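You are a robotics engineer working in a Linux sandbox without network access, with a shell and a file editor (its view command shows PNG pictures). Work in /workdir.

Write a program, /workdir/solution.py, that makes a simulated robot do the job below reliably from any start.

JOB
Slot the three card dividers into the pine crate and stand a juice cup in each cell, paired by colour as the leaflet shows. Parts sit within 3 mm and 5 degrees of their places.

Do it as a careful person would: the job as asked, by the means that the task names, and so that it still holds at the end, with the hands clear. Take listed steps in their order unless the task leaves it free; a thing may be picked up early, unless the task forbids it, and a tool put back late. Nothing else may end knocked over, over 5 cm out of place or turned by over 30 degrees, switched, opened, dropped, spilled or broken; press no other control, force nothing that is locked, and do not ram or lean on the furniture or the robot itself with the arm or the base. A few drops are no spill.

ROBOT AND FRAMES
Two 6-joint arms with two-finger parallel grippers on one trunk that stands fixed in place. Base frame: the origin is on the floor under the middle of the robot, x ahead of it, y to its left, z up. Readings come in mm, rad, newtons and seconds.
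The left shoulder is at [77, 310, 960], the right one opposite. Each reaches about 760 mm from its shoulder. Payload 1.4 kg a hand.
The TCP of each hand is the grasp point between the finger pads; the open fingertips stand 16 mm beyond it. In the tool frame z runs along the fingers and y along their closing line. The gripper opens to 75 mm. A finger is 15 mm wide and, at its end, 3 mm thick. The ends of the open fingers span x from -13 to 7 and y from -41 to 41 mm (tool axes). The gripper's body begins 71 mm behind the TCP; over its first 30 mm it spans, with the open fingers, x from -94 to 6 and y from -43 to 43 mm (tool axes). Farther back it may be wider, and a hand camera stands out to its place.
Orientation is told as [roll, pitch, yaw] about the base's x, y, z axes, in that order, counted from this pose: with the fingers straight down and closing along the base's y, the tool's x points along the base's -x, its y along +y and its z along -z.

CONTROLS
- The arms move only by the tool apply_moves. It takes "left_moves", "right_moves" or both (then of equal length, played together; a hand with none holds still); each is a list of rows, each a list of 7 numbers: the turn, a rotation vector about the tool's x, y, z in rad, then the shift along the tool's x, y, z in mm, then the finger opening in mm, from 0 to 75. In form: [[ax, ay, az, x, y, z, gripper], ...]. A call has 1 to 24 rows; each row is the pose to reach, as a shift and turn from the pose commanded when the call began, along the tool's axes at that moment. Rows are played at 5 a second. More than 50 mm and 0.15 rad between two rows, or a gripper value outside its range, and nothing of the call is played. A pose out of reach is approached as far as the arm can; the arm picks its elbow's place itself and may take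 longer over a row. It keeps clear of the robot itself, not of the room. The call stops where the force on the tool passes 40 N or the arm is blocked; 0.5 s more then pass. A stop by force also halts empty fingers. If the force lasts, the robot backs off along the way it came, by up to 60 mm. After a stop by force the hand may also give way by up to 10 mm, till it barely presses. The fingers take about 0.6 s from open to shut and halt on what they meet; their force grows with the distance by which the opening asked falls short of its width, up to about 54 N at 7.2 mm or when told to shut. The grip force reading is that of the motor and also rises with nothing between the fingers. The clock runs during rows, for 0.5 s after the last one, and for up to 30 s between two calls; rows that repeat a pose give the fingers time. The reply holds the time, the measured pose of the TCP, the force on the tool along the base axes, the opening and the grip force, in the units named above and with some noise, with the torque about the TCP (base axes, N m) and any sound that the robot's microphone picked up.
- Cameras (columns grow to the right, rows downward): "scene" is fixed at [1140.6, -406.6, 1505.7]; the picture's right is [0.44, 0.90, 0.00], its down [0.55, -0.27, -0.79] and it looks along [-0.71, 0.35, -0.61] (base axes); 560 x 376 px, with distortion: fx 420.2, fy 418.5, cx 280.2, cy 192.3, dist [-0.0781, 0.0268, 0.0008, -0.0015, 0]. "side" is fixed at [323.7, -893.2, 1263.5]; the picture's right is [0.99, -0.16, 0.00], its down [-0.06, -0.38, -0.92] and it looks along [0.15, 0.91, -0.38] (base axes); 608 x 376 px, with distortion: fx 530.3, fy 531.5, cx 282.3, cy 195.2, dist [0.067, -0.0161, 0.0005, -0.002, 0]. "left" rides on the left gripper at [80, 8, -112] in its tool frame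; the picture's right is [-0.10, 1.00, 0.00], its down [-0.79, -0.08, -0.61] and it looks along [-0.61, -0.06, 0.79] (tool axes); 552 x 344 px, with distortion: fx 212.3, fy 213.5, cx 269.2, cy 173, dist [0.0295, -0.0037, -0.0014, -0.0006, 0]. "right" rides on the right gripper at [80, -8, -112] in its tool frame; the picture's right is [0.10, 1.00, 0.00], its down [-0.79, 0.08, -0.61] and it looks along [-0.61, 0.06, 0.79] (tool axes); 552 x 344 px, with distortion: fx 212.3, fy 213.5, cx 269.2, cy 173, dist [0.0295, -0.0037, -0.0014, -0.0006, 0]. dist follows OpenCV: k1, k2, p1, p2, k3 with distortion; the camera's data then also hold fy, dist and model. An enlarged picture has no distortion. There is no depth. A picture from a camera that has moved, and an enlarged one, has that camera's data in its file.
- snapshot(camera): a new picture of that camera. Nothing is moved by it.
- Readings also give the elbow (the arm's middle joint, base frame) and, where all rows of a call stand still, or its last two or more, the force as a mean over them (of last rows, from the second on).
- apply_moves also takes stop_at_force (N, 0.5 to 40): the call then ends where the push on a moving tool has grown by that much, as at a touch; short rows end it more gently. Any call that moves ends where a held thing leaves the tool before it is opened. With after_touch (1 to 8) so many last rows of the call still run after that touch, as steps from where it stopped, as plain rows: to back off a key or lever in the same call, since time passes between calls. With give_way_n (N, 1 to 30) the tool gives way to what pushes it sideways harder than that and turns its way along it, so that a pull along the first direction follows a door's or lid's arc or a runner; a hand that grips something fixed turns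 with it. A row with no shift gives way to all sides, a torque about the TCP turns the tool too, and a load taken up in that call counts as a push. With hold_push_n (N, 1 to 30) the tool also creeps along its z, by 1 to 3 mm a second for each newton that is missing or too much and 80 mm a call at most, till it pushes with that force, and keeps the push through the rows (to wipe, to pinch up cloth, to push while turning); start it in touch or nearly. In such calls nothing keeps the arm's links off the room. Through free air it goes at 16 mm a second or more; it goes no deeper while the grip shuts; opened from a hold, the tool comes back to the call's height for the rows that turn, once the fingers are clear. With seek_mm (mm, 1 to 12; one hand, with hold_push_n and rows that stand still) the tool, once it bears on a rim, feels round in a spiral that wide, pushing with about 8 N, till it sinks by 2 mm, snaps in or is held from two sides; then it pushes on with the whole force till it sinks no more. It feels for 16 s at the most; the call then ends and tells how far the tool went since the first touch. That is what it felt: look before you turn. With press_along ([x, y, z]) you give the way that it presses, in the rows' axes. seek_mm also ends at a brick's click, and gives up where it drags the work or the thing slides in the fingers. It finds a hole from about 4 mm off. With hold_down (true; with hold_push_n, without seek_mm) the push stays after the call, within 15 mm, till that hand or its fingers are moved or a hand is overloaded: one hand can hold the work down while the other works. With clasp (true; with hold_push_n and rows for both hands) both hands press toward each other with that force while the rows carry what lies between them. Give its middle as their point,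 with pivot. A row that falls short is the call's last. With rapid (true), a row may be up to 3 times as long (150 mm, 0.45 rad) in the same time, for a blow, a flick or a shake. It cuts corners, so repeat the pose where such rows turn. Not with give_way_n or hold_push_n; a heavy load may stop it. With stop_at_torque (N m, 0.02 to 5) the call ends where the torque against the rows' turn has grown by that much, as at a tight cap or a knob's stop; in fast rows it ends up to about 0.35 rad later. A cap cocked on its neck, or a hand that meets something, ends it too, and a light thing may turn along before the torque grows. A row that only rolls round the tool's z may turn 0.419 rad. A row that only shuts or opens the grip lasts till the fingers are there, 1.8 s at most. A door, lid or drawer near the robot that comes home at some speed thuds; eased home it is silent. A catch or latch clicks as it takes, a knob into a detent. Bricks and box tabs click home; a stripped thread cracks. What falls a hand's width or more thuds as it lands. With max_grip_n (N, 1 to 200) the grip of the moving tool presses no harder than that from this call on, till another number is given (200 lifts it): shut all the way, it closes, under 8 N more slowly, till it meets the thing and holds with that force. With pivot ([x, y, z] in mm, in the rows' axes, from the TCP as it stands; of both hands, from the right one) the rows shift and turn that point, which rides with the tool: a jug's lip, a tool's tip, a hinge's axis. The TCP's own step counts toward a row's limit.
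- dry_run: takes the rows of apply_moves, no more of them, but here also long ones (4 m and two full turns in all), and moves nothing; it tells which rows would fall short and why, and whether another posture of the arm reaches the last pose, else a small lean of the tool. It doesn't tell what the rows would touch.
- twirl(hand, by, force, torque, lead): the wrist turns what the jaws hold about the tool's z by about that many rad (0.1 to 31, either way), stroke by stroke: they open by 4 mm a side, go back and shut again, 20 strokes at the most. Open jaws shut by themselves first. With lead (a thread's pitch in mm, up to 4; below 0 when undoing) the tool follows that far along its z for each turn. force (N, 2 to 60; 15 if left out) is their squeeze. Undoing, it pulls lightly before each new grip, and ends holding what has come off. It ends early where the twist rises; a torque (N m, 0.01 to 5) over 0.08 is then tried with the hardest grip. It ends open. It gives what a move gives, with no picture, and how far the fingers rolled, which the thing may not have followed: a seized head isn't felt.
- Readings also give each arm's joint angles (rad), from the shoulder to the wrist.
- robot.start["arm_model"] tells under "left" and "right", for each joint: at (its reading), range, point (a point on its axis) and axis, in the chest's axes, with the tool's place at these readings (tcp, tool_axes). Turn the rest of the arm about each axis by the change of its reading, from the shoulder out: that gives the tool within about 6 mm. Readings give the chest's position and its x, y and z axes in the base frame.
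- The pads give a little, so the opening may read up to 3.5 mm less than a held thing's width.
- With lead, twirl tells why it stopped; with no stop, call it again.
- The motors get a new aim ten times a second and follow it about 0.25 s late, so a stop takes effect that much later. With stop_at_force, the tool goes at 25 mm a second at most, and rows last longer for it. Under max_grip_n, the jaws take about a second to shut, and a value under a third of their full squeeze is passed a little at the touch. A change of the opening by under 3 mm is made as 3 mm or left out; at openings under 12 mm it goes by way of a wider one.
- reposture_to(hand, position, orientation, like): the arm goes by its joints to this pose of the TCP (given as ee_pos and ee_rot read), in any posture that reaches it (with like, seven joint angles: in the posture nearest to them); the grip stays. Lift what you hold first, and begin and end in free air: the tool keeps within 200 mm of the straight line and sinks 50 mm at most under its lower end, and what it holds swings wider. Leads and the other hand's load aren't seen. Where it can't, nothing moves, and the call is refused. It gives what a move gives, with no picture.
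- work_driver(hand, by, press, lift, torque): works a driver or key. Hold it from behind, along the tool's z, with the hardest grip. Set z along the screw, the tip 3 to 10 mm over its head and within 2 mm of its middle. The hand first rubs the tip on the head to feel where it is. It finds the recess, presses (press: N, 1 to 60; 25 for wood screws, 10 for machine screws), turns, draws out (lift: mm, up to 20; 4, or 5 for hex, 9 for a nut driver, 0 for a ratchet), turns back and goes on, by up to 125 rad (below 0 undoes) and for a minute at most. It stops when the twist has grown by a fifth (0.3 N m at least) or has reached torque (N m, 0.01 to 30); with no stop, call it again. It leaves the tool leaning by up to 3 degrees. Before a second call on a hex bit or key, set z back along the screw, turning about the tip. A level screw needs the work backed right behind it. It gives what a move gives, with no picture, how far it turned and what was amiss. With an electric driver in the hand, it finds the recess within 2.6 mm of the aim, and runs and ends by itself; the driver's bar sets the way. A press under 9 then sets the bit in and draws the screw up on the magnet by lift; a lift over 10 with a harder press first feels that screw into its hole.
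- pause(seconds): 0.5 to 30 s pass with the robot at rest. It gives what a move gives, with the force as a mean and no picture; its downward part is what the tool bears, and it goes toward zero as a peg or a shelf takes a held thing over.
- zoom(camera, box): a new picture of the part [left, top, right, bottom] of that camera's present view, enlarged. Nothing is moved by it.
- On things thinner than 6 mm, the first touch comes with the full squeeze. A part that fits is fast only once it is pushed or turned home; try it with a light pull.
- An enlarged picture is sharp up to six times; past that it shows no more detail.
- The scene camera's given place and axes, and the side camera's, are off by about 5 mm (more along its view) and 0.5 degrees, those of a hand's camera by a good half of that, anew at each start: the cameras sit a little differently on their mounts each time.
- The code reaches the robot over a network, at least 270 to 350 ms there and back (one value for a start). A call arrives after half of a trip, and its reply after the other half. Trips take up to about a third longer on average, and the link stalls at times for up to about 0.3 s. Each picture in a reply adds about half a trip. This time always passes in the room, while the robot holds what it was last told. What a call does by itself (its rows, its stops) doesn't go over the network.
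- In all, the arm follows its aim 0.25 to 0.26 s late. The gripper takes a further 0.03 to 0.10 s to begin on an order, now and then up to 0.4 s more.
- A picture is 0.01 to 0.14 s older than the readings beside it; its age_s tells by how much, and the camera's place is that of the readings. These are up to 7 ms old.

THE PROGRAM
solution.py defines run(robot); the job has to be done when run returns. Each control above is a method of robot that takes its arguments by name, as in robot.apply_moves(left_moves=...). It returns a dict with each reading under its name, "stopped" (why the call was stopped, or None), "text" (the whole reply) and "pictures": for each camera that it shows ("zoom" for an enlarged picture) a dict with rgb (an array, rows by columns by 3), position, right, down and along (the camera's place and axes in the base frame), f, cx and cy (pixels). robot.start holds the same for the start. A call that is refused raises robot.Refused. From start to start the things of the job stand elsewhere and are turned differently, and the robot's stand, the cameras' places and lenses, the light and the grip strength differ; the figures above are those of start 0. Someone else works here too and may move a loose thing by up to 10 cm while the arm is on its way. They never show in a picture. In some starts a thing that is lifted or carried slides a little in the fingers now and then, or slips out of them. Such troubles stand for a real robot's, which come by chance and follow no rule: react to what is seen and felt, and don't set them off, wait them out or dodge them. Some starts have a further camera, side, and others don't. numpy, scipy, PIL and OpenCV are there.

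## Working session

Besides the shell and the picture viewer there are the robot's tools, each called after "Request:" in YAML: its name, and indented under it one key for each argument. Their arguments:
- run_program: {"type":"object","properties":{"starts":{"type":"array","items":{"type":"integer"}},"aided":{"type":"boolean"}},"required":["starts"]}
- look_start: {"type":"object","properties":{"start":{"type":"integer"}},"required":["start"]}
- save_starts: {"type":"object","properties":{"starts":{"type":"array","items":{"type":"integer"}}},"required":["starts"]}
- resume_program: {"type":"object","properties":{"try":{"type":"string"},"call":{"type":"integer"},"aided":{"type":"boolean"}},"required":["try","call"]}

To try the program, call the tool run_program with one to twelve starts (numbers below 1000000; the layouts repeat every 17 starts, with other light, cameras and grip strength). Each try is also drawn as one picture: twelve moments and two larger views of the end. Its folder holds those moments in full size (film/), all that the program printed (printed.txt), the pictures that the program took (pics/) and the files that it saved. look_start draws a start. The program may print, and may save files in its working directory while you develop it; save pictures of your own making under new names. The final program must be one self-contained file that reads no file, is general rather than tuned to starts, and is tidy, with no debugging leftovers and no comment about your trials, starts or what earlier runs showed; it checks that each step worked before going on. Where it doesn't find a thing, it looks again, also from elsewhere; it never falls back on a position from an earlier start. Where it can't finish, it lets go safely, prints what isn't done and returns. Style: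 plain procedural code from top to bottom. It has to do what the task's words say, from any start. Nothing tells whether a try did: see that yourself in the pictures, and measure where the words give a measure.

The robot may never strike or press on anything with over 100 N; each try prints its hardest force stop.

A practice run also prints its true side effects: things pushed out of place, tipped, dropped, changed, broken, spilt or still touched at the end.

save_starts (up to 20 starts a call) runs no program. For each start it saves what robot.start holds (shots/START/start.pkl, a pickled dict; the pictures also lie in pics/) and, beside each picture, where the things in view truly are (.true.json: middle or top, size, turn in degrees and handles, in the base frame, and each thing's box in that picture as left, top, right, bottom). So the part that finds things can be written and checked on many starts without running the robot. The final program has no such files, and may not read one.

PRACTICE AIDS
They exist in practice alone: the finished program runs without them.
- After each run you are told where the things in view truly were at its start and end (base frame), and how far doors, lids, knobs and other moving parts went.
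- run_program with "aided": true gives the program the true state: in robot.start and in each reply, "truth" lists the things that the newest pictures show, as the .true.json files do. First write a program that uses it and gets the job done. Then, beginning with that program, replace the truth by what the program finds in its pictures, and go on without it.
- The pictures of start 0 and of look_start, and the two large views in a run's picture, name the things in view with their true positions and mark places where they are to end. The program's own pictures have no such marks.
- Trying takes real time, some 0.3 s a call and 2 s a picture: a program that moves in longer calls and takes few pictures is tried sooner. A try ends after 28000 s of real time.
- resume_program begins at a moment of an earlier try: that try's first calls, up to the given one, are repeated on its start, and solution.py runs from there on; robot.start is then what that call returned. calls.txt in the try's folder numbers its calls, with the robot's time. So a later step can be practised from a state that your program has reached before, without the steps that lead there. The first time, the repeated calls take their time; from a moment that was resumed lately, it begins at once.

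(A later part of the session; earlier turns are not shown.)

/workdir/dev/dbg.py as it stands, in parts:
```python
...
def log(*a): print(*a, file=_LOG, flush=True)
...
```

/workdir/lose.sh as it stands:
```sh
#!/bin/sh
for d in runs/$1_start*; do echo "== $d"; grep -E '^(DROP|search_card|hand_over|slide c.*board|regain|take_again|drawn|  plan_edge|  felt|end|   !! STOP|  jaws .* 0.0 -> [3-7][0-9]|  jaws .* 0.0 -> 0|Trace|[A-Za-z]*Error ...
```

Request:
run_program:
  starts: [0,1,2,3,4,6,7,8,13,14]
  aided: true

```text
start 0: the program ran to its end; ended at 394 s after 138 calls; force stops 0; side effects: none; picture: runs/016_start0/film.png
truly, at the start (base frame, mm): pine cup crate middle [556.0, 158.0, 766.0], turned -100.0 degrees; long divider middle [521.0, 455.0, 777.0], turned -70.0 degrees; short divider middle [408.0, 414.0, 777.0], turned -70.0 degrees; short divider middle [464.0, 435.0, 777.0], turned -70.0 degrees; juice cup middle [543.0, -272.0, 790.0], turned -90.0 degrees; juice cup middle [458.0, -184.0, 790.0], turned -90.0 degrees; juice cup middle [629.0, -272.0, 790.0], turned -90.0 degrees; juice cup middle [544.0, -184.0, 790.0], turned -90.0 degrees; juice cup middle [457.0, -272.0, 790.0], turned -90.0 degrees; juice cup middle [630.0, -184.0, 790.0], turned -90.0 degrees; divider board middle [464.0, 435.0, 751.0], turned -70.0 degrees
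truly, at the end (base frame, mm): pine cup crate middle [331.0, 1.0, 766.0], turned -90.0 degrees; long divider middle [491.0, 445.0, 765.0], turned -70.0 degrees; short divider middle [411.0, 415.0, 777.0], turned -70.0 degrees; short divider middle [466.0, 435.0, 777.0], turned -70.0 degrees; juice cup middle [543.0, -272.0, 790.0], turned -90.0 degrees; juice cup middle [458.0, -184.0, 790.0], turned -90.0 degrees; juice cup middle [629.0, -272.0, 790.0], turned -90.0 degrees; juice cup middle [544.0, -184.0, 790.0], turned -90.0 degrees; juice cup middle [457.0, -272.0, 790.0], turned -90.0 degrees; juice cup middle [630.0, -184.0, 790.0], turned -90.0 degrees; divider board middle [467.0, 436.0, 751.0], turned -70.0 degrees; cup board middle [544.0, -228.0, 743.0], turned -90.0 degrees
Not done: the long divider fell and could not be picked up. Not in the crate: long divider, first short divider, second short divider, teal cup, yellow cup, orange cup, teal cup, yellow cup, orange cup.

start 1: the program ran to its end; ended at 1202 s after 569 calls; force stops 0; side effects: none; picture: runs/016_start1/film.png
truly, at the start (base frame, mm): pine cup crate middle [526.0, 204.0, 766.0], turned -62.0 degrees; long divider middle [473.0, 473.0, 777.0], turned -72.0 degrees; short divider middle [359.0, 436.0, 777.0], turned -72.0 degrees; short divider middle [416.0, 454.0, 777.0], turned -72.0 degrees; juice cup middle [577.0, -231.0, 790.0], turned -87.0 degrees; juice cup middle [487.0, -148.0, 790.0], turned -87.0 degrees; juice cup middle [663.0, -227.0, 790.0], turned -87.0 degrees; juice cup middle [573.0, -143.0, 790.0], turned -87.0 degrees; juice cup middle [491.0, -235.0, 790.0], turned -87.0 degrees; juice cup middle [659.0, -139.0, 790.0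], turned -87.0 degrees; divider board middle [416.0, 454.0, 751.0], turned -72.0 degrees
truly, at the end (base frame, mm): pine cup crate middle [344.0, 13.0, 766.0], turned -89.0 degrees; long divider middle [344.0, 13.0, 777.0], turned -90.0 degrees; short divider middle [344.0, 47.0, 777.0], turned -180.0 degrees; short divider middle [345.0, -22.0, 777.0], turned 1.0 degrees; juice cup middle [577.0, -231.0, 790.0], turned -87.0 degrees; juice cup middle [487.0, -148.0, 790.0], turned -87.0 degrees; juice cup middle [663.0, -227.0, 790.0], turned -87.0 degrees; juice cup middle [573.0, -143.0, 790.0], turned -87.0 degrees; juice cup middle [491.0, -235.0, 790.0], turned -87.0 degrees; juice cup middle [659.0, -139.0, 790.0], turned -87.0 degrees; divider board middle [407.0, 450.0, 751.0], turned -73.0 degrees; cup board middle [575.0, -187.0, 743.0], turned -87.0 degrees

start 2: the program ran to its end; ended at 934 s after 466 calls; force stops 0; side effects: none; picture: runs/016_start2/film.png
truly, at the start (base frame, mm): pine cup crate middle [544.0, -25.0, 766.0], turned -106.0 degrees; long divider middle [638.0, 305.0, 777.0], turned -107.0 degrees; short divider middle [524.0, 340.0, 777.0], turned -107.0 degrees; short divider middle [581.0, 323.0, 777.0], turned -107.0 degrees; juice cup middle [460.0, -432.0, 790.0], turned -109.0 degrees; juice cup middle [407.0, -321.0, 790.0], turned -109.0 degrees; juice cup middle [542.0, -460.0, 790.0], turned -109.0 degrees; juice cup middle [489.0, -349.0, 790.0], turned -109.0 degrees; juice cup middle [379.0, -404.0, 790.0], turned -109.0 degrees; juice cup middle [570.0, -377.0, 790.0], turned -109.0 degrees; divider board middle [581.0, 323.0, 751.0], turned -107.0 degrees; cup board middle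 [474.0, -391.0, 743.0], turned -109.0 degrees
truly, at the end (base frame, mm): pine cup crate middle [353.0, -7.0, 766.0], turned -89.0 degrees; long divider middle [353.0, -7.0, 777.0], turned 91.0 degrees; short divider middle [352.0, 28.0, 777.0], turned -179.0 degrees; short divider middle [354.0, -41.0, 777.0], turned -179.0 degrees; juice cup middle [460.0, -432.0, 790.0], turned -109.0 degrees; juice cup middle [407.0, -321.0, 790.0], turned -109.0 degrees; juice cup middle [542.0, -460.0, 790.0], turned -109.0 degrees; juice cup middle [489.0, -349.0, 790.0], turned -109.0 degrees; juice cup middle [379.0, -404.0, 790.0], turned -109.0 degrees; juice cup middle [570.0, -377.0, 790.0], turned -109.0 degrees; cup board middle [474.0, -391.0, 743.0], turned -109.0 degrees; divider board middle [587.0, 298.0, 751.0], turned -107.0 degrees

start 3: the program ran to its end; ended at 1291 s after 655 calls; force stops 0; side effects: none; picture: runs/016_start3/film.png
truly, at the start (base frame, mm): pine cup crate middle [512.0, 209.0, 766.0], turned -50.0 degrees; long divider middle [447.0, 532.0, 777.0], turned -68.0 degrees; short divider middle [336.0, 487.0, 777.0], turned -68.0 degrees; short divider middle [392.0, 510.0, 777.0], turned -68.0 degrees; juice cup middle [587.0, -208.0, 790.0], turned -82.0 degrees; juice cup middle [490.0, -132.0, 790.0], turned -82.0 degrees; juice cup middle [673.0, -196.0, 790.0], turned -82.0 degrees; juice cup middle [575.0, -121.0, 790.0], turned -82.0 degrees; juice cup middle [502.0, -219.0, 790.0], turned -82.0 degrees; juice cup middle [661.0, -109.0, 790.0], turned -82.0 degrees; divider board middle [392.0, 510.0, 751.0], turned -68.0 degrees
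truly, at the end (base frame, mm): pine cup crate middle [349.0, 8.0, 766.0], turned -87.0 degrees; long divider middle [350.0, 9.0, 777.0], turned -87.0 degrees; short divider middle [351.0, -26.0, 777.0], turned -177.0 degrees; short divider middle [350.0, -87.0, 808.0], turned 63.0 degrees; juice cup middle [587.0, -208.0, 790.0], turned -82.0 degrees; juice cup middle [490.0, -133.0, 790.0], turned -82.0 degrees; juice cup middle [673.0, -196.0, 790.0], turned -82.0 degrees; juice cup middle [575.0, -121.0, 790.0], turned -82.0 degrees; juice cup middle [502.0, -220.0, 790.0], turned -82.0 degrees; juice cup middle [661.0, -109.0, 790.0], turned -82.0 degrees; divider board middle [356.0, 496.0, 751.0], turned -69.0 degrees
Not done: the second short divider would not go into its grooves. Not in the crate: second short divider, teal cup, yellow cup, orange cup, teal cup, yellow cup, orange cup.

start 4: the program ran to its end; ended at 838 s after 448 calls; force stops 0; side effects: none; picture: runs/016_start4/film.png
truly, at the start (base frame, mm): pine cup crate middle [526.0, -94.0, 766.0], turned -93.0 degrees; long divider middle [653.0, 186.0, 777.0], turned -103.0 degrees; short divider middle [536.0, 213.0, 777.0], turned -103.0 degrees; short divider middle [594.0, 199.0, 777.0], turned -103.0 degrees; juice cup middle [416.0, -473.0, 790.0], turned -107.0 degrees; juice cup middle [360.0, -363.0, 790.0], turned -107.0 degrees; juice cup middle [498.0, -498.0, 790.0], turned -107.0 degrees; juice cup middle [442.0, -389.0, 790.0], turned -107.0 degrees; juice cup middle [334.0, -447.0, 790.0], turned -107.0 degrees; juice cup middle [525.0, -414.0, 790.0], turned -107.0 degrees; cup board middle [429.0, -431.0, 743.0], turned -107.0 degrees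; divider board middle [594.0, 199.0, 751.0], turned -103.0 degrees
truly, at the end (base frame, mm): pine cup crate middle [353.0, 3.0, 766.0], turned -92.0 degrees; long divider middle [354.0, 2.0, 777.0], turned 88.0 degrees; short divider middle [352.0, -32.0, 777.0], turned 178.0 degrees; short divider middle [355.0, 37.0, 777.0], turned -2.0 degrees; juice cup middle [416.0, -473.0, 790.0], turned -107.0 degrees; juice cup middle [360.0, -363.0, 790.0], turned -107.0 degrees; juice cup middle [498.0, -498.0, 790.0], turned -107.0 degrees; juice cup middle [442.0, -389.0, 790.0], turned -107.0 degrees; juice cup middle [334.0, -447.0, 790.0], turned -107.0 degrees; juice cup middle [525.0, -414.0, 790.0], turned -107.0 degrees; divider board middle [589.0, 209.0, 751.0], turned -103.0 degrees; cup board middle [429.0, -431.0, 743.0], turned -107.0 degrees

start 6: the program ran to its end; ended at 970 s after 511 calls; force stops 0; side effects: none; picture: runs/016_start6/film.png
truly, at the start (base frame, mm): pine cup crate middle [577.0, -134.0, 766.0], turned -101.0 degrees; long divider middle [633.0, 231.0, 777.0], turned -93.0 degrees; short divider middle [513.0, 236.0, 777.0], turned -93.0 degrees; short divider middle [573.0, 233.0, 777.0], turned -93.0 degrees; juice cup middle [449.0, -458.0, 790.0], turned -106.0 degrees; juice cup middle [391.0, -349.0, 790.0], turned -106.0 degrees; juice cup middle [531.0, -482.0, 790.0], turned -106.0 degrees; juice cup middle [473.0, -373.0, 790.0], turned -106.0 degrees; juice cup middle [366.0, -434.0, 790.0], turned -106.0 degrees; juice cup middle [556.0, -397.0, 790.0], turned -106.0 degrees; cup board middle [461.0, -415.0, 743.0], turned -106.0 degrees
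truly, at the end (base frame, mm): pine cup crate middle [350.0, 3.0, 766.0], turned -88.0 degrees; long divider middle [350.0, 3.0, 777.0], turned -88.0 degrees; short divider middle [348.0, 38.0, 777.0], turned 2.0 degrees; short divider middle [351.0, -31.0, 777.0], turned 2.0 degrees; juice cup middle [449.0, -458.0, 790.0], turned -106.0 degrees; juice cup middle [391.0, -349.0, 790.0], turned -106.0 degrees; juice cup middle [531.0, -482.0, 790.0], turned -106.0 degrees; juice cup middle [473.0, -373.0, 790.0], turned -106.0 degrees; juice cup middle [366.0, -434.0, 790.0], turned -106.0 degrees; juice cup middle [556.0, -397.0, 790.0], turned -106.0 degrees; divider board middle [566.0, 250.0, 751.0], turned -94.0 degrees; cup board middle [461.0, -415.0, 743.0], turned -106.0 degrees

start 7: the program ran to its end; ended at 1117 s after 572 calls; force stops 0; side effects: none; picture: runs/016_start7/film.png
truly, at the start (base frame, mm): pine cup crate middle [536.0, -57.0, 766.0], turned -85.0 degrees; long divider middle [590.0, 317.0, 777.0], turned -93.0 degrees; short divider middle [470.0, 324.0, 777.0], turned -93.0 degrees; short divider middle [530.0, 320.0, 777.0], turned -93.0 degrees; juice cup middle [485.0, -378.0, 790.0], turned -109.0 degrees; juice cup middle [431.0, -267.0, 790.0], turned -109.0 degrees; juice cup middle [566.0, -406.0, 790.0], turned -109.0 degrees; juice cup middle [513.0, -295.0, 790.0], turned -109.0 degrees; juice cup middle [403.0, -351.0, 790.0], turned -109.0 degrees; juice cup middle [594.0, -322.0, 790.0], turned -109.0 degrees; divider board middle [530.0, 320.0, 751.0], turned -93.0 degrees; cup board middle [499.0, -337.0, 743.0], turned -109.0 degrees
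truly, at the end (base frame, mm): pine cup crate middle [342.0, 3.0, 766.0], turned -87.0 degrees; long divider middle [342.0, 3.0, 777.0], turned -87.0 degrees; short divider middle [343.0, -32.0, 777.0], turned -178.0 degrees; short divider middle [340.0, 37.0, 777.0], turned 3.0 degrees; juice cup middle [485.0, -378.0, 790.0], turned -109.0 degrees; juice cup middle [431.0, -267.0, 790.0], turned -109.0 degrees; juice cup middle [566.0, -406.0, 790.0], turned -109.0 degrees; juice cup middle [513.0, -295.0, 790.0], turned -109.0 degrees; juice cup middle [403.0, -351.0, 790.0], turned -109.0 degrees; juice cup middle [594.0, -322.0, 790.0], turned -109.0 degrees; divider board middle [518.0, 325.0, 751.0], turned -92.0 degrees; cup board middle [499.0, -337.0, 743.0], turned -109.0 degrees

start 8: the program ran to its end; ended at 711 s after 366 calls; force stops 0; side effects: none; picture: runs/016_start8/film.png
truly, at the start (base frame, mm): pine cup crate middle [544.0, 6.0, 766.0], turned -72.0 degrees; long divider middle [597.0, 314.0, 777.0], turned -106.0 degrees; short divider middle [481.0, 346.0, 777.0], turned -106.0 degrees; short divider middle [539.0, 330.0, 777.0], turned -106.0 degrees; juice cup middle [489.0, -357.0, 790.0], turned -101.0 degrees; juice cup middle [422.0, -254.0, 790.0], turned -101.0 degrees; juice cup middle [573.0, -374.0, 790.0], turned -101.0 degrees; juice cup middle [507.0, -271.0, 790.0], turned -101.0 degrees; juice cup middle [405.0, -340.0, 790.0], turned -101.0 degrees; juice cup middle [591.0, -288.0, 790.0], turned -101.0 degrees; divider board middle [539.0, 330.0, 751.0], turned -106.0 degrees; cup board middle [498.0, -314.0, 743.0], turned -101.0 degrees
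truly, at the end (base frame, mm): pine cup crate middle [352.0, 0.0, 766.0], turned -87.0 degrees; long divider middle [352.0, 0.0, 777.0], turned 93.0 degrees; short divider middle [354.0, -34.0, 777.0], turned -177.0 degrees; short divider middle [351.0, 35.0, 777.0], turned 3.0 degrees; juice cup middle [489.0, -357.0, 790.0], turned -101.0 degrees; juice cup middle [422.0, -254.0, 790.0], turned -101.0 degrees; juice cup middle [573.0, -374.0, 790.0], turned -101.0 degrees; juice cup middle [507.0, -271.0, 790.0], turned -101.0 degrees; juice cup middle [405.0, -340.0, 790.0], turned -101.0 degrees; juice cup middle [591.0, -288.0, 790.0], turned -101.0 degrees; divider board middle [536.0, 329.0, 751.0], turned -106.0 degrees; cup board middle [498.0, -314.0, 743.0], turned -101.0 degrees

start 13: the program ran to its end; ended at 642 s after 297 calls; force stops 0; side effects: none; picture: runs/016_start13/film.png
truly, at the start (base frame, mm): pine cup crate middle [552.0, 188.0, 766.0], turned -86.0 degrees; long divider middle [516.0, 471.0, 777.0], turned -90.0 degrees; short divider middle [396.0, 471.0, 777.0], turned -90.0 degrees; short divider middle [456.0, 471.0, 777.0], turned -90.0 degrees; juice cup middle [553.0, -266.0, 790.0], turned -79.0 degrees; juice cup middle [452.0, -196.0, 790.0], turned -79.0 degrees; juice cup middle [638.0, -250.0, 790.0], turned -79.0 degrees; juice cup middle [537.0, -180.0, 790.0], turned -79.0 degrees; juice cup middle [469.0, -283.0, 790.0], turned -79.0 degrees; juice cup middle [621.0, -164.0, 790.0], turned -79.0 degrees; divider board middle [456.0, 471.0, 751.0], turned -90.0 degrees; cup board middle [545.0, -223.0, 743.0], turned -79.0 degrees
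truly, at the end (base frame, mm): pine cup crate middle [361.0, 16.0, 766.0], turned -84.0 degrees; long divider middle [567.0, 383.0, 741.0], turned -89.0 degrees; short divider middle [362.0, 461.0, 777.0], turned -89.0 degrees; short divider middle [422.0, 463.0, 777.0], turned -89.0 degrees; juice cup middle [553.0, -266.0, 790.0], turned -79.0 degrees; juice cup middle [452.0, -196.0, 790.0], turned -79.0 degrees; juice cup middle [638.0, -250.0, 790.0], turned -79.0 degrees; juice cup middle [537.0, -180.0, 790.0], turned -79.0 degrees; juice cup middle [469.0, -283.0, 790.0], turned -79.0 degrees; juice cup middle [621.0, -164.0, 790.0], turned -79.0 degrees; divider board middle [422.0, 463.0, 751.0], turned -89.0 degrees; cup board middle [545.0, -223.0, 743.0], turned -79.0 degrees
Not done: the long divider fell and could not be picked up. Not in the crate: long divider, first short divider, second short divider, teal cup, yellow cup, orange cup, teal cup, yellow cup, orange cup.

start 14: the program ran to its end; ended at 976 s after 443 calls; force stops 0; side effects: none; picture: runs/016_start14/film.png
truly, at the start (base frame, mm): pine cup crate middle [532.0, -113.0, 766.0], turned -100.0 degrees; long divider middle [642.0, 283.0, 777.0], turned -99.0 degrees; short divider middle [523.0, 302.0, 777.0], turned -99.0 degrees; short divider middle [583.0, 292.0, 777.0], turned -99.0 degrees; juice cup middle [442.0, -439.0, 790.0], turned -103.0 degrees; juice cup middle [378.0, -333.0, 790.0], turned -103.0 degrees; juice cup middle [525.0, -458.0, 790.0], turned -103.0 degrees; juice cup middle [461.0, -353.0, 790.0], turned -103.0 degrees; juice cup middle [358.0, -419.0, 790.0], turned -103.0 degrees; juice cup middle [545.0, -372.0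, 790.0], turned -103.0 degrees; cup board middle [451.0, -396.0, 743.0], turned -103.0 degrees
truly, at the end (base frame, mm): pine cup crate middle [341.0, 1.0, 766.0], turned -88.0 degrees; long divider middle [341.0, 1.0, 777.0], turned 92.0 degrees; short divider middle [352.0, -58.0, 810.0], turned -121.0 degrees; short divider middle [342.0, -33.0, 777.0], turned 2.0 degrees; juice cup middle [442.0, -439.0, 790.0], turned -103.0 degrees; juice cup middle [378.0, -333.0, 790.0], turned -103.0 degrees; juice cup middle [525.0, -458.0, 790.0], turned -103.0 degrees; juice cup middle [461.0, -353.0, 790.0], turned -103.0 degrees; juice cup middle [358.0, -419.0, 790.0], turned -103.0 degrees; juice cup middle [545.0, -372.0, 790.0], turned -103.0 degrees; divider board middle [491.0, 293.0, 751.0], turned -101.0 degrees; cup board middle [451.0, -396.0, 743.0], turned -103.0 degrees
truly, parts that move: keep carton short first flap turns from 0 (shut) to 190 (open) degrees: 120 at the start, 120 to 120 on the way, 120 at the end
Not done: the second short divider fell and could not be picked up. Not in the crate: second short divider, teal cup, yellow cup, orange cup, teal cup, yellow cup, orange cup.
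```

```bash
cd /workdir; for s in 0 3 13 14; do ./lose.sh 016 | sed -n "/== runs\/016_start$s\$/,/^end/p" | uniq | head -48; done
```

```text
== runs/016_start0
DROP 0 boardflat (517,451,836 y-70.0)
search_card board lean 56 mid [491.9 447.5 766.4] truth [([491, 445, 765], 55), ([466, 435, 777], 4)]
  plan_edge -91.5 (520.1,364.1,754.5) (h-180 t12)
search_card board lean 56 mid [492.4 445.6 766.2] truth [([491, 445, 765], 55), ([466, 435, 777], 4)]
  plan_edge -92.3 (520.1,362.1,755.4) (h-180 t12)
search_card board lean 56 mid [492.  446.2 766.4] truth [([491, 445, 765], 55), ([466, 435, 777], 4)]
  plan_edge -92.0 (519.9,362.7,755.4) (h-180 t12)
search_card board lean 56 mid [492.1 445.7 766.6] truth [([491, 445, 765], 55), ([466, 435, 777], 4)]
  plan_edge -91.7 (520.2,362.3,755.3) (h-180 t12)
search_card board lean 56 mid [492.8 445.3 765.8] truth [([491, 445, 765], 55), ([466, 435, 777], 4)]
  plan_edge -91.1 (520.5,361.8,754.9) (h-180 t12)
search_card board lean 56 mid [492.8 446.3 764.7] truth [([491, 445, 765], 55), ([466, 435, 777], 4)]
  plan_edge -90.9 (460.6,528.3,752.8) (h0 t12)
search_card board lean 56 mid [491.7 446.7 767.1] truth [([491, 445, 765], 55), ([466, 435, 777], 4)]
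  plan_edge -93.5 (519.3,363.1,756.5) (h-180 t12)
search_card board lean 56 mid [492.  446.4 767. ] truth [([491, 445, 765], 55), ([466, 435, 777], 4)]
  plan_edge -92.7 (459.8,528.3,754.8) (h0 t12)
search_card board lean 55 mid [491.8 446.1 767.2] truth [([491, 445, 765], 55), ([466, 435, 777], 4)]
  plan_edge -94.7 (519.4,362.5,756.3) (h-180 t12)
end t=653 calls 138 fits 63
== runs/016_start3
DROP 0 boardflat (455,541,835 y-68.2)
search_card board lean 93 mid [483.  553.  747.9] truth [([486, 551, 746], 97)]
  plan_edge 7.3 (485.9,545.5,746.3) (h0 t0)
slide c56 left board (h0 t15) (360,498,740 y-70.8)
drawn c79 (483,553,740 y-69.3) -> (483,553,748 y-69.3)
search_card board lean 91 mid [462.5 549.8 746.2] truth [([467, 547, 745], 94)]
  plan_edge 6.0 (506.6,473.7,744.5) (h0 t0)
  felt c91 (460,548,768 h32 t15) z768.3 F[-3.8 -2.3  5.4]
drawn c93 (462,550,740 y-59.9) -> (516,505,746 y-59.9)
search_card board lean 91 mid [478.3 544.5 747.2] truth [([479, 541, 745], 93)]
  plan_edge 8.0 (506,497,745.8) (h0 t0)
  felt c105 (474,541,770 h30 t15) z769.9 F[-3.7 -2.   4.8]
drawn c107 (478,545,740 y-59.8) -> (517,512,747 y-59.8)
search_card board lean 88 mid [488.1 542.  744.7] truth [([487, 537, 741], 90)]
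  plan_edge 8.2 (492.2,535.1,743.5) (h0 t0)
  felt c119 (484,544,765 h30 t15) z764.8 F[-5.4 -2.1  5.1]
drawn c122 (488,542,740 y-59.5) -> (533,464,745 y-59.5)
    sight left board FAILED (355,508,740 y-72.0) tool(496,480,967 h-8 t10) slant[-1.2  0.8  0. ] lift3.6
search_card board lean 86 mid [527.3 479.3 747.6] truth [([529, 478, 741], 90)]
  plan_edge 9.0 (523.4,486.3,745.5) (h-180 t0)
  felt c157 (524,480,761 h120 t1) z760.8 F[1.8 2.  3.7]
  jaws left 0.0 -> 61.2 c158 grip 9.1 F[0.3 0.1 2.4]
hand_over c159 [0]
   !! STOP 161 stopped in row 10 (left hand): the held thing left the tool; the comma [393.2, 195.3, 966.6] [2
search_card crate lean 88 mid [395.6 211.7 741.2] truth [([398, 213, 741], 90)]
  plan_edge 9.0 (403.6,211.9,740.2) (h-180 t0)
  felt c187 (402,214,759 h1 t2) z759.3 F[-0.4 -0.2  4.7]
  jaws left 0.0 -> 61.6 c188 grip 7.4 F[ 1.1 -1.3  6. ]
hand_over c189 [0]
   !! STOP 190 stopped in row 16 (left hand): the held thing left the tool; the comma [383.4, 169.4, 972.2] [2
search_card crate lean 88 mid [421.2 183.2 740.8] truth [([422, 185, 741], 90)]
  plan_edge 8.0 (476,178.1,739.6) (h-180 t0)
  felt c218 (472,183,760 h-6 t1) z759.9 F[-3.4  1.2  5.9]
  jaws left 0.0 -> 61.6 c219 grip 8.6 F[ 1.1 -1.1  5.7]
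hand_over c220 [0]
DROP 1 boardflat (341,488,832 y112.1)
search_card board lean 80 mid [322.2 476.7 769. ] truth [([298, 474, 777], 4), ([332, 477, 767], 82)]
  plan_edge -8.6 (315,497.5,764.4) (h0 t0)
search_card board lean 95 mid [332.3 478.9 766.6] truth [([335, 478, 763], 90)]
  plan_edge 9.0 (325.1,499.7,764.7) (h0 t0)
  felt c411 (322,496,779 h108 t2) z779.1 F[0.6 0.3 1.3]
  jaws left 0.0 -> 61.6 c412 grip 9.1 F[0.5 0.6 1.4]
hand_over c413 [2]
    sink c463 False miss[-0.2 -1.  44.1] F[-4.6 -3.1  1.6]
    sink c488 False miss[ 0.3  0.9 43.3] F[-1.1 -0.3 10.7]
    sink c519 False miss[ 0.7  0.2 44.4] F[-3.6 -4.6  4.6]
    sink c552 False miss[ 0.  -0.1 43.8] F[-3.7 -3.9  8.6]
== runs/016_start13
DROP 0 boardflat (509,467,830 y86.2)
search_card board lean 113 mid [548.4 462.2 755. ] truth [([548, 472, 754], 114)]
  plan_edge 2.1 (538.6,374.7,743.7) (h-180 t12)
slide c64 left board (h-180 t15) (412,450,740 y-95.7)
drawn c85 (548,462,740 y83.9) -> (548,462,755 y83.9)
search_card board lean 96 mid [534.3 456.8 746.8] truth [([536, 466, 745], 96)]
  plan_edge 5.1 (521.6,369.7,744.9) (h0 t0)
slide c95 left board (h-180 t15) (412,453,740 y-95.0)
drawn c117 (534,457,740 y81.7) -> (534,457,747 y81.7)
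search_card board lean 95 mid [533.8 457.5 746.5] truth [([532, 467, 745], 96)]
  plan_edge 3.1 (520.6,370.5,744.2) (h0 t0)
slide c127 left board (h-180 t15) (408,454,740 y-94.5)
drawn c148 (534,457,740 y81.4) -> (534,457,746 y81.4)
search_card board lean 92 mid [533.2 458.8 747.3] truth [([533, 467, 745], 96)]
  plan_edge 5.5 (519.7,371.8,747.8) (h0 t0)
slide c158 left board (h-180 t15) (410,454,740 y-94.3)
drawn c178 (533,459,740 y81.2) -> (533,459,747 y81.2)
search_card board lean 95 mid [533.3 460.2 747.2] truth [([531, 470, 745], 96)]
  plan_edge 1.3 (521.4,373,746.0) (h0 t0)
  felt c191 (528,459,762 h19 t15) z762.4 F[-5.4 -1.8  1.9]
drawn c193 (533,460,740 y82.2) -> (558,417,747 y82.2)
search_card board lean 91 mid [547.7 453.4 737.4] truth [([547, 458, 741], 90)]
  plan_edge -0.0 (547.2,445.4,737.1) (h0 t0)
  felt c205 (547,454,757 h17 t16) z756.9 F[-0.7 -0.7  1.8]
drawn c207 (548,453,740 y86.6) -> (560,384,737 y86.6)
search_card board lean 96 mid [551.4 427.1 742.3] truth [([562, 407, 741], 90)]
  plan_edge -0.6 (550.6,419.2,738.9) (h0 t0)
  felt c219 (549,424,761 h14 t15) z761.5 F[-4.3 -1.5  1.4]
drawn c221 (551,427,740 y84.9) -> (564,358,742 y84.9)
search_card board lean 90 mid [572.7 375.5 744.5] truth [([571, 382, 741], 90)]
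  plan_edge 3.5 (568.7,320.6,745.0) (h0 t0)
  felt c254 (574,327,763 h-94 t1) z762.9 F[ 0.2 -0.5  1.4]
  jaws left 0.0 -> 0.1 c255 grip 0.0 F[1.4 0.2 0.6]
search_card board lean 90 mid [570.1 371.3 745.9] truth [([570, 382, 741], 90)]
  plan_edge 3.2 (566.4,316.4,745.0) (h0 t0)
  felt c286 (573,327,761 h-95 t1) z761.3 F[-6.7  0.7  0.4]
  jaws left 0.0 -> 0.0 c287 grip 0.1 F[ 1.9 -0.4  3.1]
end t=1029 calls 297 fits 85
== runs/016_start14
    sight right crate FAILED (530,-113,740 y-101.9) tool(446,-168,828 h79 t15) slant[ 2.2 -2.1 -0. ] lift5.3
slide done False
slide c49 left board (h0 t15) (488,294,740 y-98.9)
DROP 0 boardflat (553,284,819 y79.1)
search_card board lean 91 mid [520.  289.7 768.6] truth [([522, 289, 763], 90), ([489, 293, 777], 3)]
  plan_edge 6.0 (504.7,203.1,770.2) (h-180 t0)
  felt c121 (506,205,780 h-99 t3) z779.8 F[-0.5 -0.1  1.5]
  jaws left 0.0 -> 61.4 c122 grip 8.7 F[ 1.6 -0.6  0.8]
hand_over c123 [0]
DROP 2 boardflat (446,302,809 y77.4)
search_card board lean 66 mid [472.  297.  761.6] truth [([473, 296, 759], 68)]
  plan_edge 6.2 (470,282.1,750.5) (h0 t12)
  felt c305 (472,288,766 h-100 t13) z765.7 F[-0.9  0.9  3.5]
  jaws left 0.0 -> 58.2 c306 grip 6.8 F[-1.   1.1  4.9]
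hand_over c307 [2]
   !! STOP 333 stopped in row 1 (left hand): the held thing left the tool; the comman [336.3, -67.4, 911.2] [3
  jaws right 0.0 -> 0.0 c333 grip 46.4 F[ 0.   1.1 -0.1]
  jaws left 0.0 -> 0.0 c336 grip 10.6 F[-0.3  0.2 -0.4]
    sight right crate FAILED (349,1,740 y-89.8) tool(342,-115,969 h84 t5) slant[ 1.8 -1.5  0. ] lift4.9
search_card crate lean 54 mid [361.3 -60.9 793. ] truth [([352, -58, 810], 90)]
  plan_edge -3.8 (336.9,-102.3,782.8) (h-180 t0)
search_card crate lean 57 mid [359.1 -59.6 794.7] truth [([352, -58, 810], 90)]
  plan_edge -4.0 (335,-101.2,781.9) (h-180 t12)
search_card crate lean 54 mid [355.9 -60.6 792.2] truth [([352, -58, 810], 90)]
  plan_edge -1.5 (346.4,-80.4,783.0) (h0 t0)
search_card crate lean 56 mid [360.6 -60.5 792.4] truth [([352, -58, 810], 90)]
  plan_edge -3.9 (335.9,-101.7,782.7) (h-180 t12)
search_card crate lean 25 mid [ 634.8 -150.1  769.8] truth [([352, -58, 810], 90)]
    sight right card FAILED (644.6,-158.9,741.7) tool(590,-155,867 h74 t28) slant[ 2.4 -1.5  0. ] lift4.1
search_card crate lean 54 mid [ 676.9 -171.6  784.9] truth [([352, -58, 810], 90)]
  plan_edge -160.9 (660.4,-216.3,779.4) (h-180 t0)
search_card crate lean 58 mid [ 685.1 -230.5  754.4] truth [([352, -58, 810], 90)]
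  plan_edge -163.6 (674.8,-277.4,740.2) (h-180 t0)
  felt c419 (668,-234,797 h6 t31) z796.7 F[-1.   0.9 -0.1]
drawn c422 (685,-231,740 y80.2) -> (601,-261,754 y80.2)
    sight right crate FAILED (350,15,740 y-90.8) tool(586,-254,967 h-6 t24) slant[ 2.2 -1.6  0. ] lift4.5
    sight right crate FAILED (350,15,740 y-90.8) tool(576,-259,959 h-3 t21) slant[ 2.2 -1.6  0. ] lift4.5
    sight right crate FAILED (350,15,740 y-90.8) tool(576,-260,965 h-3 t22) slant[ 2.2 -1.6  0. ] lift4.5
search_card crate lean None mid None truth [([352, -58, 810], 90)]
end t=1698 calls 443 fits 129
```

```bash
cd /workdir && sed -n '/^hand_over c413/,$p' runs/016_start3/log.txt | grep -v 'sight\|    home' | grep -B1 'gauge\|sink' | grep -v '^--' | cut -c1-150 | sed -n 1,26p; echo; sed -n '/^hand_over c307/,$p' runs/016_start14/log.txt | cut -c1-140 | sed -n 1,17p;  grep spot_card runs/016_start14/log.txt | cut -c14-24 | tr '\n' ' '; for s in 3 13; do echo; grep spot_card runs/016_start$s/log.txt | cut -c19-24 | tr '\n' ' '; done
```

```text
      f128 c428 m0.64 col0.00 n104 d[0.1 0.1 0. ][ 0.1 -0.3  0.3]
    sink c433 True miss[ 1.  -0.1  2.8] F[-0.8 -0.1  0.1]
      f132 c445 m0.66 col0.00 n154 d[3.6 0.1 0.3][ 1.8  5.  -0.1]
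  gauge (-43.1,-5.7,89.7 r[ 2.8  2.3 90.1]) grip(47.9,3.9,45.0 r[   0.3 -164.7    5.5]) F[ 0.8 -0.2  1.4] op2.4
      f135 c452 m0.66 col0.00 n171 d[ 0.1  0.  -0. ][-0.2  0.   0.2]
  gauge (-35.4,-0.2,73.3 r[ 0.3 -0.1 89.8]) grip(48.1,3.9,44.7 r[   0.4 -164.7    5.6]) F[-1.2 -2.   0.3] op2.4
    sink c456 True miss[ 0.2 -0.1 -0.7] F[1.1 0.7 0.6]
      f138 c458 m0.69 col0.00 n165 d[ 0.   0.3 -0. ][-0.3 -0.   0.4]
  gauge (-34.2,-1.0,57.0 r[-0.4  0.1 90.3]) grip(48.3,3.8,44.3 r[   0.4 -164.4    5.6]) F[1.1 0.7 0.6] op2.4
    sink c463 False miss[-0.2 -1.  44.1] F[-4.6 -3.1  1.6]
      f141 c465 m0.70 col0.00 n160 d[ 0.1  0.2 -0.1][-0.9  0.2  0.7]
  gauge (-33.9,-1.9,53.2 r[-0.6  0.5 90.1]) grip(48.9,4.0,43.3 r[   0.6 -164.2    5.7]) F[-4.6 -3.1  1.6] op2.4
      f144 c470 m0.63 col0.00 n173 d[-0.  -0.1  0.1][-0.3 -0.1 -0.1]
  gauge (-31.0,-2.2,93.4 r[-1.2 -0.3 90.3]) grip(49.3,3.9,43.3 r[   0.4 -164.3    5.7]) F[4.5 4.5 0.9] op2.4
      f147 c475 m0.66 col0.00 n169 d[ 0.  -0.2  0. ][ 0.1 -0.  -0.3]
  gauge (-33.9,0.8,74.0 r[ 1.1 -0.3 90.3]) grip(49.2,3.9,43.6 r[   0.4 -164.4    5.8]) F[-1.8 -1.9 -0.4] op2.4
    sink c479 True miss[ 0.4 -0.3  0.5] F[-0.9  0.1  0.1]
      f150 c482 m0.69 col0.00 n162 d[0.  0.3 0. ][-0.1  0.1  0.2]
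  gauge (-34.6,-0.7,57.4 r[ 0.   0.  89.9]) grip(49.2,3.9,43.4 r[   0.4 -164.1    5.8]) F[-2.5 -3.1  0.2] op2.4
    sink c488 False miss[ 0.3  0.9 43.3] F[-1.1 -0.3 10.7]
      f153 c490 m0.67 col0.00 n158 d[ 0.1  0.9 -0.1][-0.3  0.4  1.6]
  gauge (-36.1,-0.3,53.1 r[-0.1  0.3 90.1]) grip(49.0,4.3,41.8 r[   0.6 -163.3    5.9]) F[-1.1 -0.3 10.7] op2.4
      f156 c495 m0.64 col0.00 n174 d[0. 0. 0.][-0.8 -0.3  0.2]
  gauge (-33.2,-2.7,91.7 r[-1.4  0.5 89.9]) grip(49.7,3.9,41.3 r[   0.5 -163.2    5.9]) F[2.8 3.7 0.1] op2.4
      f159 c500 m0.67 col0.00 n168 d[-0.  -0.4  0. ][ 0.2  0.  -0.9]
  gauge (-33.6,-0.6,73.5 r[ 0.4  0.1 89.9]) grip(49.8,4.0,42.2 r[   0.5 -163.6    5.9]) F[3.4 4.8 0.3] op2.4

hand_over c307 [2] t=1068
  plan_face 5.5 (340.0,-65.0,885.0 r[ 0.  0. 40.]) grip(36,0,56 h0 t15)
      f79 c314 m0.71 col0.00 n95 d[ 0.3 -2.6  0.7][ 7.2 -2.2 -5. ]
    sight right card OK (346.9,-62.0,880.0 r[ 1.2 -2.4 40.7]) tool(347,-144,1000 h75 t15) slant[ 1.6 -2.8 -0. ] lift7.4
      f80 c317 m0.65 col0.00 n55 d[ 3.4 -0.2 -0.8][2.2 7.1 2.3]
    sight right card OK (343.9,-55.2,882.4 r[ 4.5 -1.4 39.9]) tool(369,-42,1013 h41 t18) slant[ 1.6 -2.8 -0. ] lift7.4
    home c321 True miss[ 0.1 -0.1 -0.2 -0.  -0.7 -0.1] reach60
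      f81 c322 m0.55 col0.00 n62 d[-2.3  1.1 -0.1][-1.  -2.2  1.3]
    sight right card OK (344.5,-57.7,883.5 r[ 2.  -1.2 39.9]) tool(371,-38,974 h40 t18) slant[ 1.6 -2.8 -0. ] lift7.4
    home c325 True miss[ 0.2  0.4  0.1  1.1 -0.4  0.7] reach55
    sink c330 True miss[-0.2  0.2  1.1] F[-0.3 -0.4  0.2]
      f82 c331 m0.64 col0.00 n66 d[-0.2  0.1  0.1][-1.2  1.1 -0.9]
    sight right card OK (342.9,-57.5,882.6 r[ 1.7 -1.1 40. ]) tool(371,-36,941 h40 t17) slant[ 1.6 -2.8 -0. ] lift7.4
    home c332 True miss[ 0.2  0.2 -0.1  0.3 -0.4 -0.8] reach73
   !! STOP 333 stopped in row 1 (left hand): the held thing left the tool; the comman [336.3, -67.4, 911.2] [371.3, -34.4, 931.7] 47.0 0.0 
  jaws right 0.0 -> 0.0 c333 grip 46.4 F[ 0.   1.1 -0.1]
  jaws right 32.0 -> 32.0 c334 grip 0.0 F[ 0.   0.3 -0.2]
merit 0.62  merit 0.52  merit 0.53  merit 0.77  merit 0.78  merit 0.78  merit 0.51  merit 0.49  merit 0.43  merit 0.42  merit 0.44  merit 0.42  merit 0.50  merit 0.48  merit 0.50  merit 0.41  merit 0.44  merit 0.43  merit 0.44  merit 0.42  merit 0.45  merit 0.54  merit 0.44  merit 0.44  merit 0.45  merit 0.48  merit 0.53  
 0.50   0.52   0.48   0.59   0.62   0.58   0.48   0.49   0.52   0.54   0.56   0.55   0.46   0.47   0.49   0.60   0.60   0.60   0.56   0.56   0.56   0.56   0.55   0.55   0.62   0.62   0.62  
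 0.73   0.73   0.72   0.63   0.63   0.63   0.69   0.69   0.65   0.64   0.66   0.65   0.70   0.69   0.69   0.62   0.63   0.63   0.62   0.61   0.61   0.47   0.47   0.47   0.62   0.63   0.62  
```

```bash
cd /workdir && python3 - <<'E'
import re,glob,numpy as np
from scipy.spatial.transform import Rotation as R
for f in sorted(glob.glob('runs/016_*/log.txt')):
    L=open(f).read().split('\n'); out=None
    for i,l in enumerate(L):
        if l.startswith('search_card'):
            m=re.search(r'lean (\S+) mid .*truth (.*)',l); head=f"{f.split('start')[1][:2]} lean {m[1]} {re.sub(r'[.]0','',m[2])[:52]}"; rs=[]
        if l.startswith('  plan_edge'): head+=' ease '+l.split()[1]
        if l.startswith('    sight left card OK'):
            r=[float(x) for x in re.search(r'r\[([^]]*)\]',l)[1].split()]; M=R.from_rotvec(r,degrees=True).as_matrix(); rs.append(round(float(np.degrees(np.arcsin(M[2,1]))),1))
        if l.startswith('  felt') and 'jaws' in L[i+1]: print(head,'roll',rs,l.split('F')[1],L[i+1].split()[4])
        if l.startswith('drawn'): print(head,'DRAG' if 'push' in L[i-1] else 'RACK')
E
grep -h '   push' runs/016_start13/log.txt | tail -3 | cut -c1-220; ls runs/0*/f*.pkl | wc -l
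```

```text
1/ lean 90 [([516, 492, 746], 96)] ease 6.2 RACK
1/ lean 92 [([503, 489, 745], 95)] ease 0.5 DRAG
1/ lean 85 [([528, 466, 741], 90)] ease 1.6 RACK
1/ lean 86 [([528, 466, 741], 90)] ease 9.0 roll [0.1, -0.1, -0.8] [-3.1 -0.9  4.4] 61.2
1/ lean 85 [([433, 291, 745], 89)] ease 9.0 DRAG
1/ lean 86 [([421, 238, 741], 90)] ease 9.0 DRAG
1/ lean 89 [([419, 227, 741], 90)] ease 9.0 roll [-0.1, -0.3, -0.6] [-0.4  0.   1.1] 61.6
1/ lean 67 [([370, 435, 759], 68)] ease 7.1 roll [0.3, 0.4, 0.7] [-0.2 -0.2  1.1] 49.0
1/ lean 68 [([365, 433, 758], 70)] ease 7.3 roll [-0.9, -1.0, -1.0] [-0.8 -1.2  2.1] 51.1
1/ lean 66 [([361, 432, 758], 70)] ease 6.2 roll [-0.4, -0.5, -0.4] [-0.4 -0.8  1.7] 58.0
13 lean 113 [([548, 472, 754], 114)] ease 2.1 RACK
13 lean 96 [([536, 466, 745], 96)] ease 5.1 RACK
13 lean 95 [([532, 467, 745], 96)] ease 3.1 RACK
13 lean 92 [([533, 467, 745], 96)] ease 5.5 RACK
13 lean 95 [([531, 470, 745], 96)] ease 1.3 DRAG
13 lean 91 [([547, 458, 741], 90)] ease -0.0 DRAG
13 lean 96 [([562, 407, 741], 90)] ease -0.6 DRAG
13 lean 90 [([571, 382, 741], 90)] ease 3.5 roll [0.2, -0.1, -0.6] [ 0.2 -0.5  1.4] 0.1
13 lean 90 [([570, 382, 741], 90)] ease 3.2 roll [0.6, 0.1, -0.1] [-6.7  0.7  0.4] 0.0
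14 lean 91 [([522, 289, 763], 90), ([489, 293, 777], 3)] ease 6.0 roll [-2.3, -2.8, -2.8] [-0.5 -0.1  1.5] 61.4
14 lean 66 [([473, 296, 759], 68)] ease 6.2 roll [1.5, 1.4, 1.3] [-0.9  0.9  3.5] 58.2
14 lean 58 [([352, -58, 810], 90)] ease -163.6 DRAG
2/ lean 113 [([540, 296, 760], 114)] ease 0.4 roll [-4.0, -3.7, -3.6] [-0.9 -1.2  4.4] 58.2
2/ lean 89 [([475, 303, 763], 90)] ease 8.0 roll [-1.9, -1.7, -1.4] [-1.1 -0.7  0.9] 61.6
3/ lean 93 [([486, 551, 746], 97)] ease 7.3 RACK
3/ lean 91 [([467, 547, 745], 94)] ease 6.0 DRAG
3/ lean 91 [([479, 541, 745], 93)] ease 8.0 DRAG
3/ lean 88 [([487, 537, 741], 90)] ease 8.2 DRAG
3/ lean 86 [([529, 478, 741], 90)] ease 9.0 roll [-0.6, -0.8, -1.2] [1.8 2.  3.7] 61.2
3/ lean 88 [([398, 213, 741], 90)] ease 9.0 roll [-0.5, -0.5, -0.7] [-0.4 -0.2  4.7] 61.6
3/ lean 88 [([422, 185, 741], 90)] ease 8.0 roll [-0.8, -1.0, -1.2] [-3.4  1.2  5.9] 61.6
3/ lean 95 [([335, 478, 763], 90)] ease 9.0 roll [0.6, 0.8, 1.2] [0.6 0.3 1.3] 61.6
4/ lean 85 [([512, 265, 767], 83), ([479, 273, 777], 4)] ease 6.0 roll [1.0, 1.1, 1.4] [ 0.8 -0.5  1. ] 61.3
4/ lean 94 [([453, 276, 763], 90)] ease 9.0 roll [1.9, 2.0, 2.4] [-0.3  0.   2.5] 61.6
6/ lean 96 [([592, 249, 745], 97)] ease -11.0 RACK
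6/ lean 87 [([618, 256, 741], 90)] ease -16.1 RACK
6/ lean 88 [([618, 256, 741], 90)] ease -16.0 DRAG
6/ lean 89 [([618, 256, 741], 90)] ease -19.1 DRAG
6/ lean 88 [([583, 302, 741], 90)] ease -2.0 DRAG
6/ lean 86 [([561, 354, 741], 90)] ease 2.8 roll [-0.7, -0.9, -1.5] [3.5 2.5 5.2] 61.6
7/ lean 111 [([588, 316, 753], 111)] ease -13.5 RACK
7/ lean 91 [([568, 321, 741], 90)] ease 1.3 RACK
7/ lean 91 [([568, 321, 741], 90)] ease 0.8 RACK
7/ lean 85 [([568, 321, 741], 90)] ease 1.6 roll [-2.2, -2.6, -3.5] [-0.4  0.1  7. ] 0.0
7/ lean 88 [([544, 314, 741], 90)] ease 9.0 roll [-1.6, -1.7, -1.8] [-3.7  0.5  7.4] 61.2
7/ lean 93 [([349, 336, 763], 90)] ease 8.3 roll [2.0, 2.3, 2.6] [ 0.  -0.5  0.9] 61.6
8/ lean 93 [([468, 334, 763], 90)] ease 8.0 roll [1.6, 1.8, 2.5] [0.7 0.3 2. ] 61.6
   push 220 [-4.8, 0.0, 4.1] time: 483.3
   push 254 [0.2, -0.5, 1.4] time: 546.9
   push 286 [-6.7, 0.7, 0.4] time: 613.9
763
```

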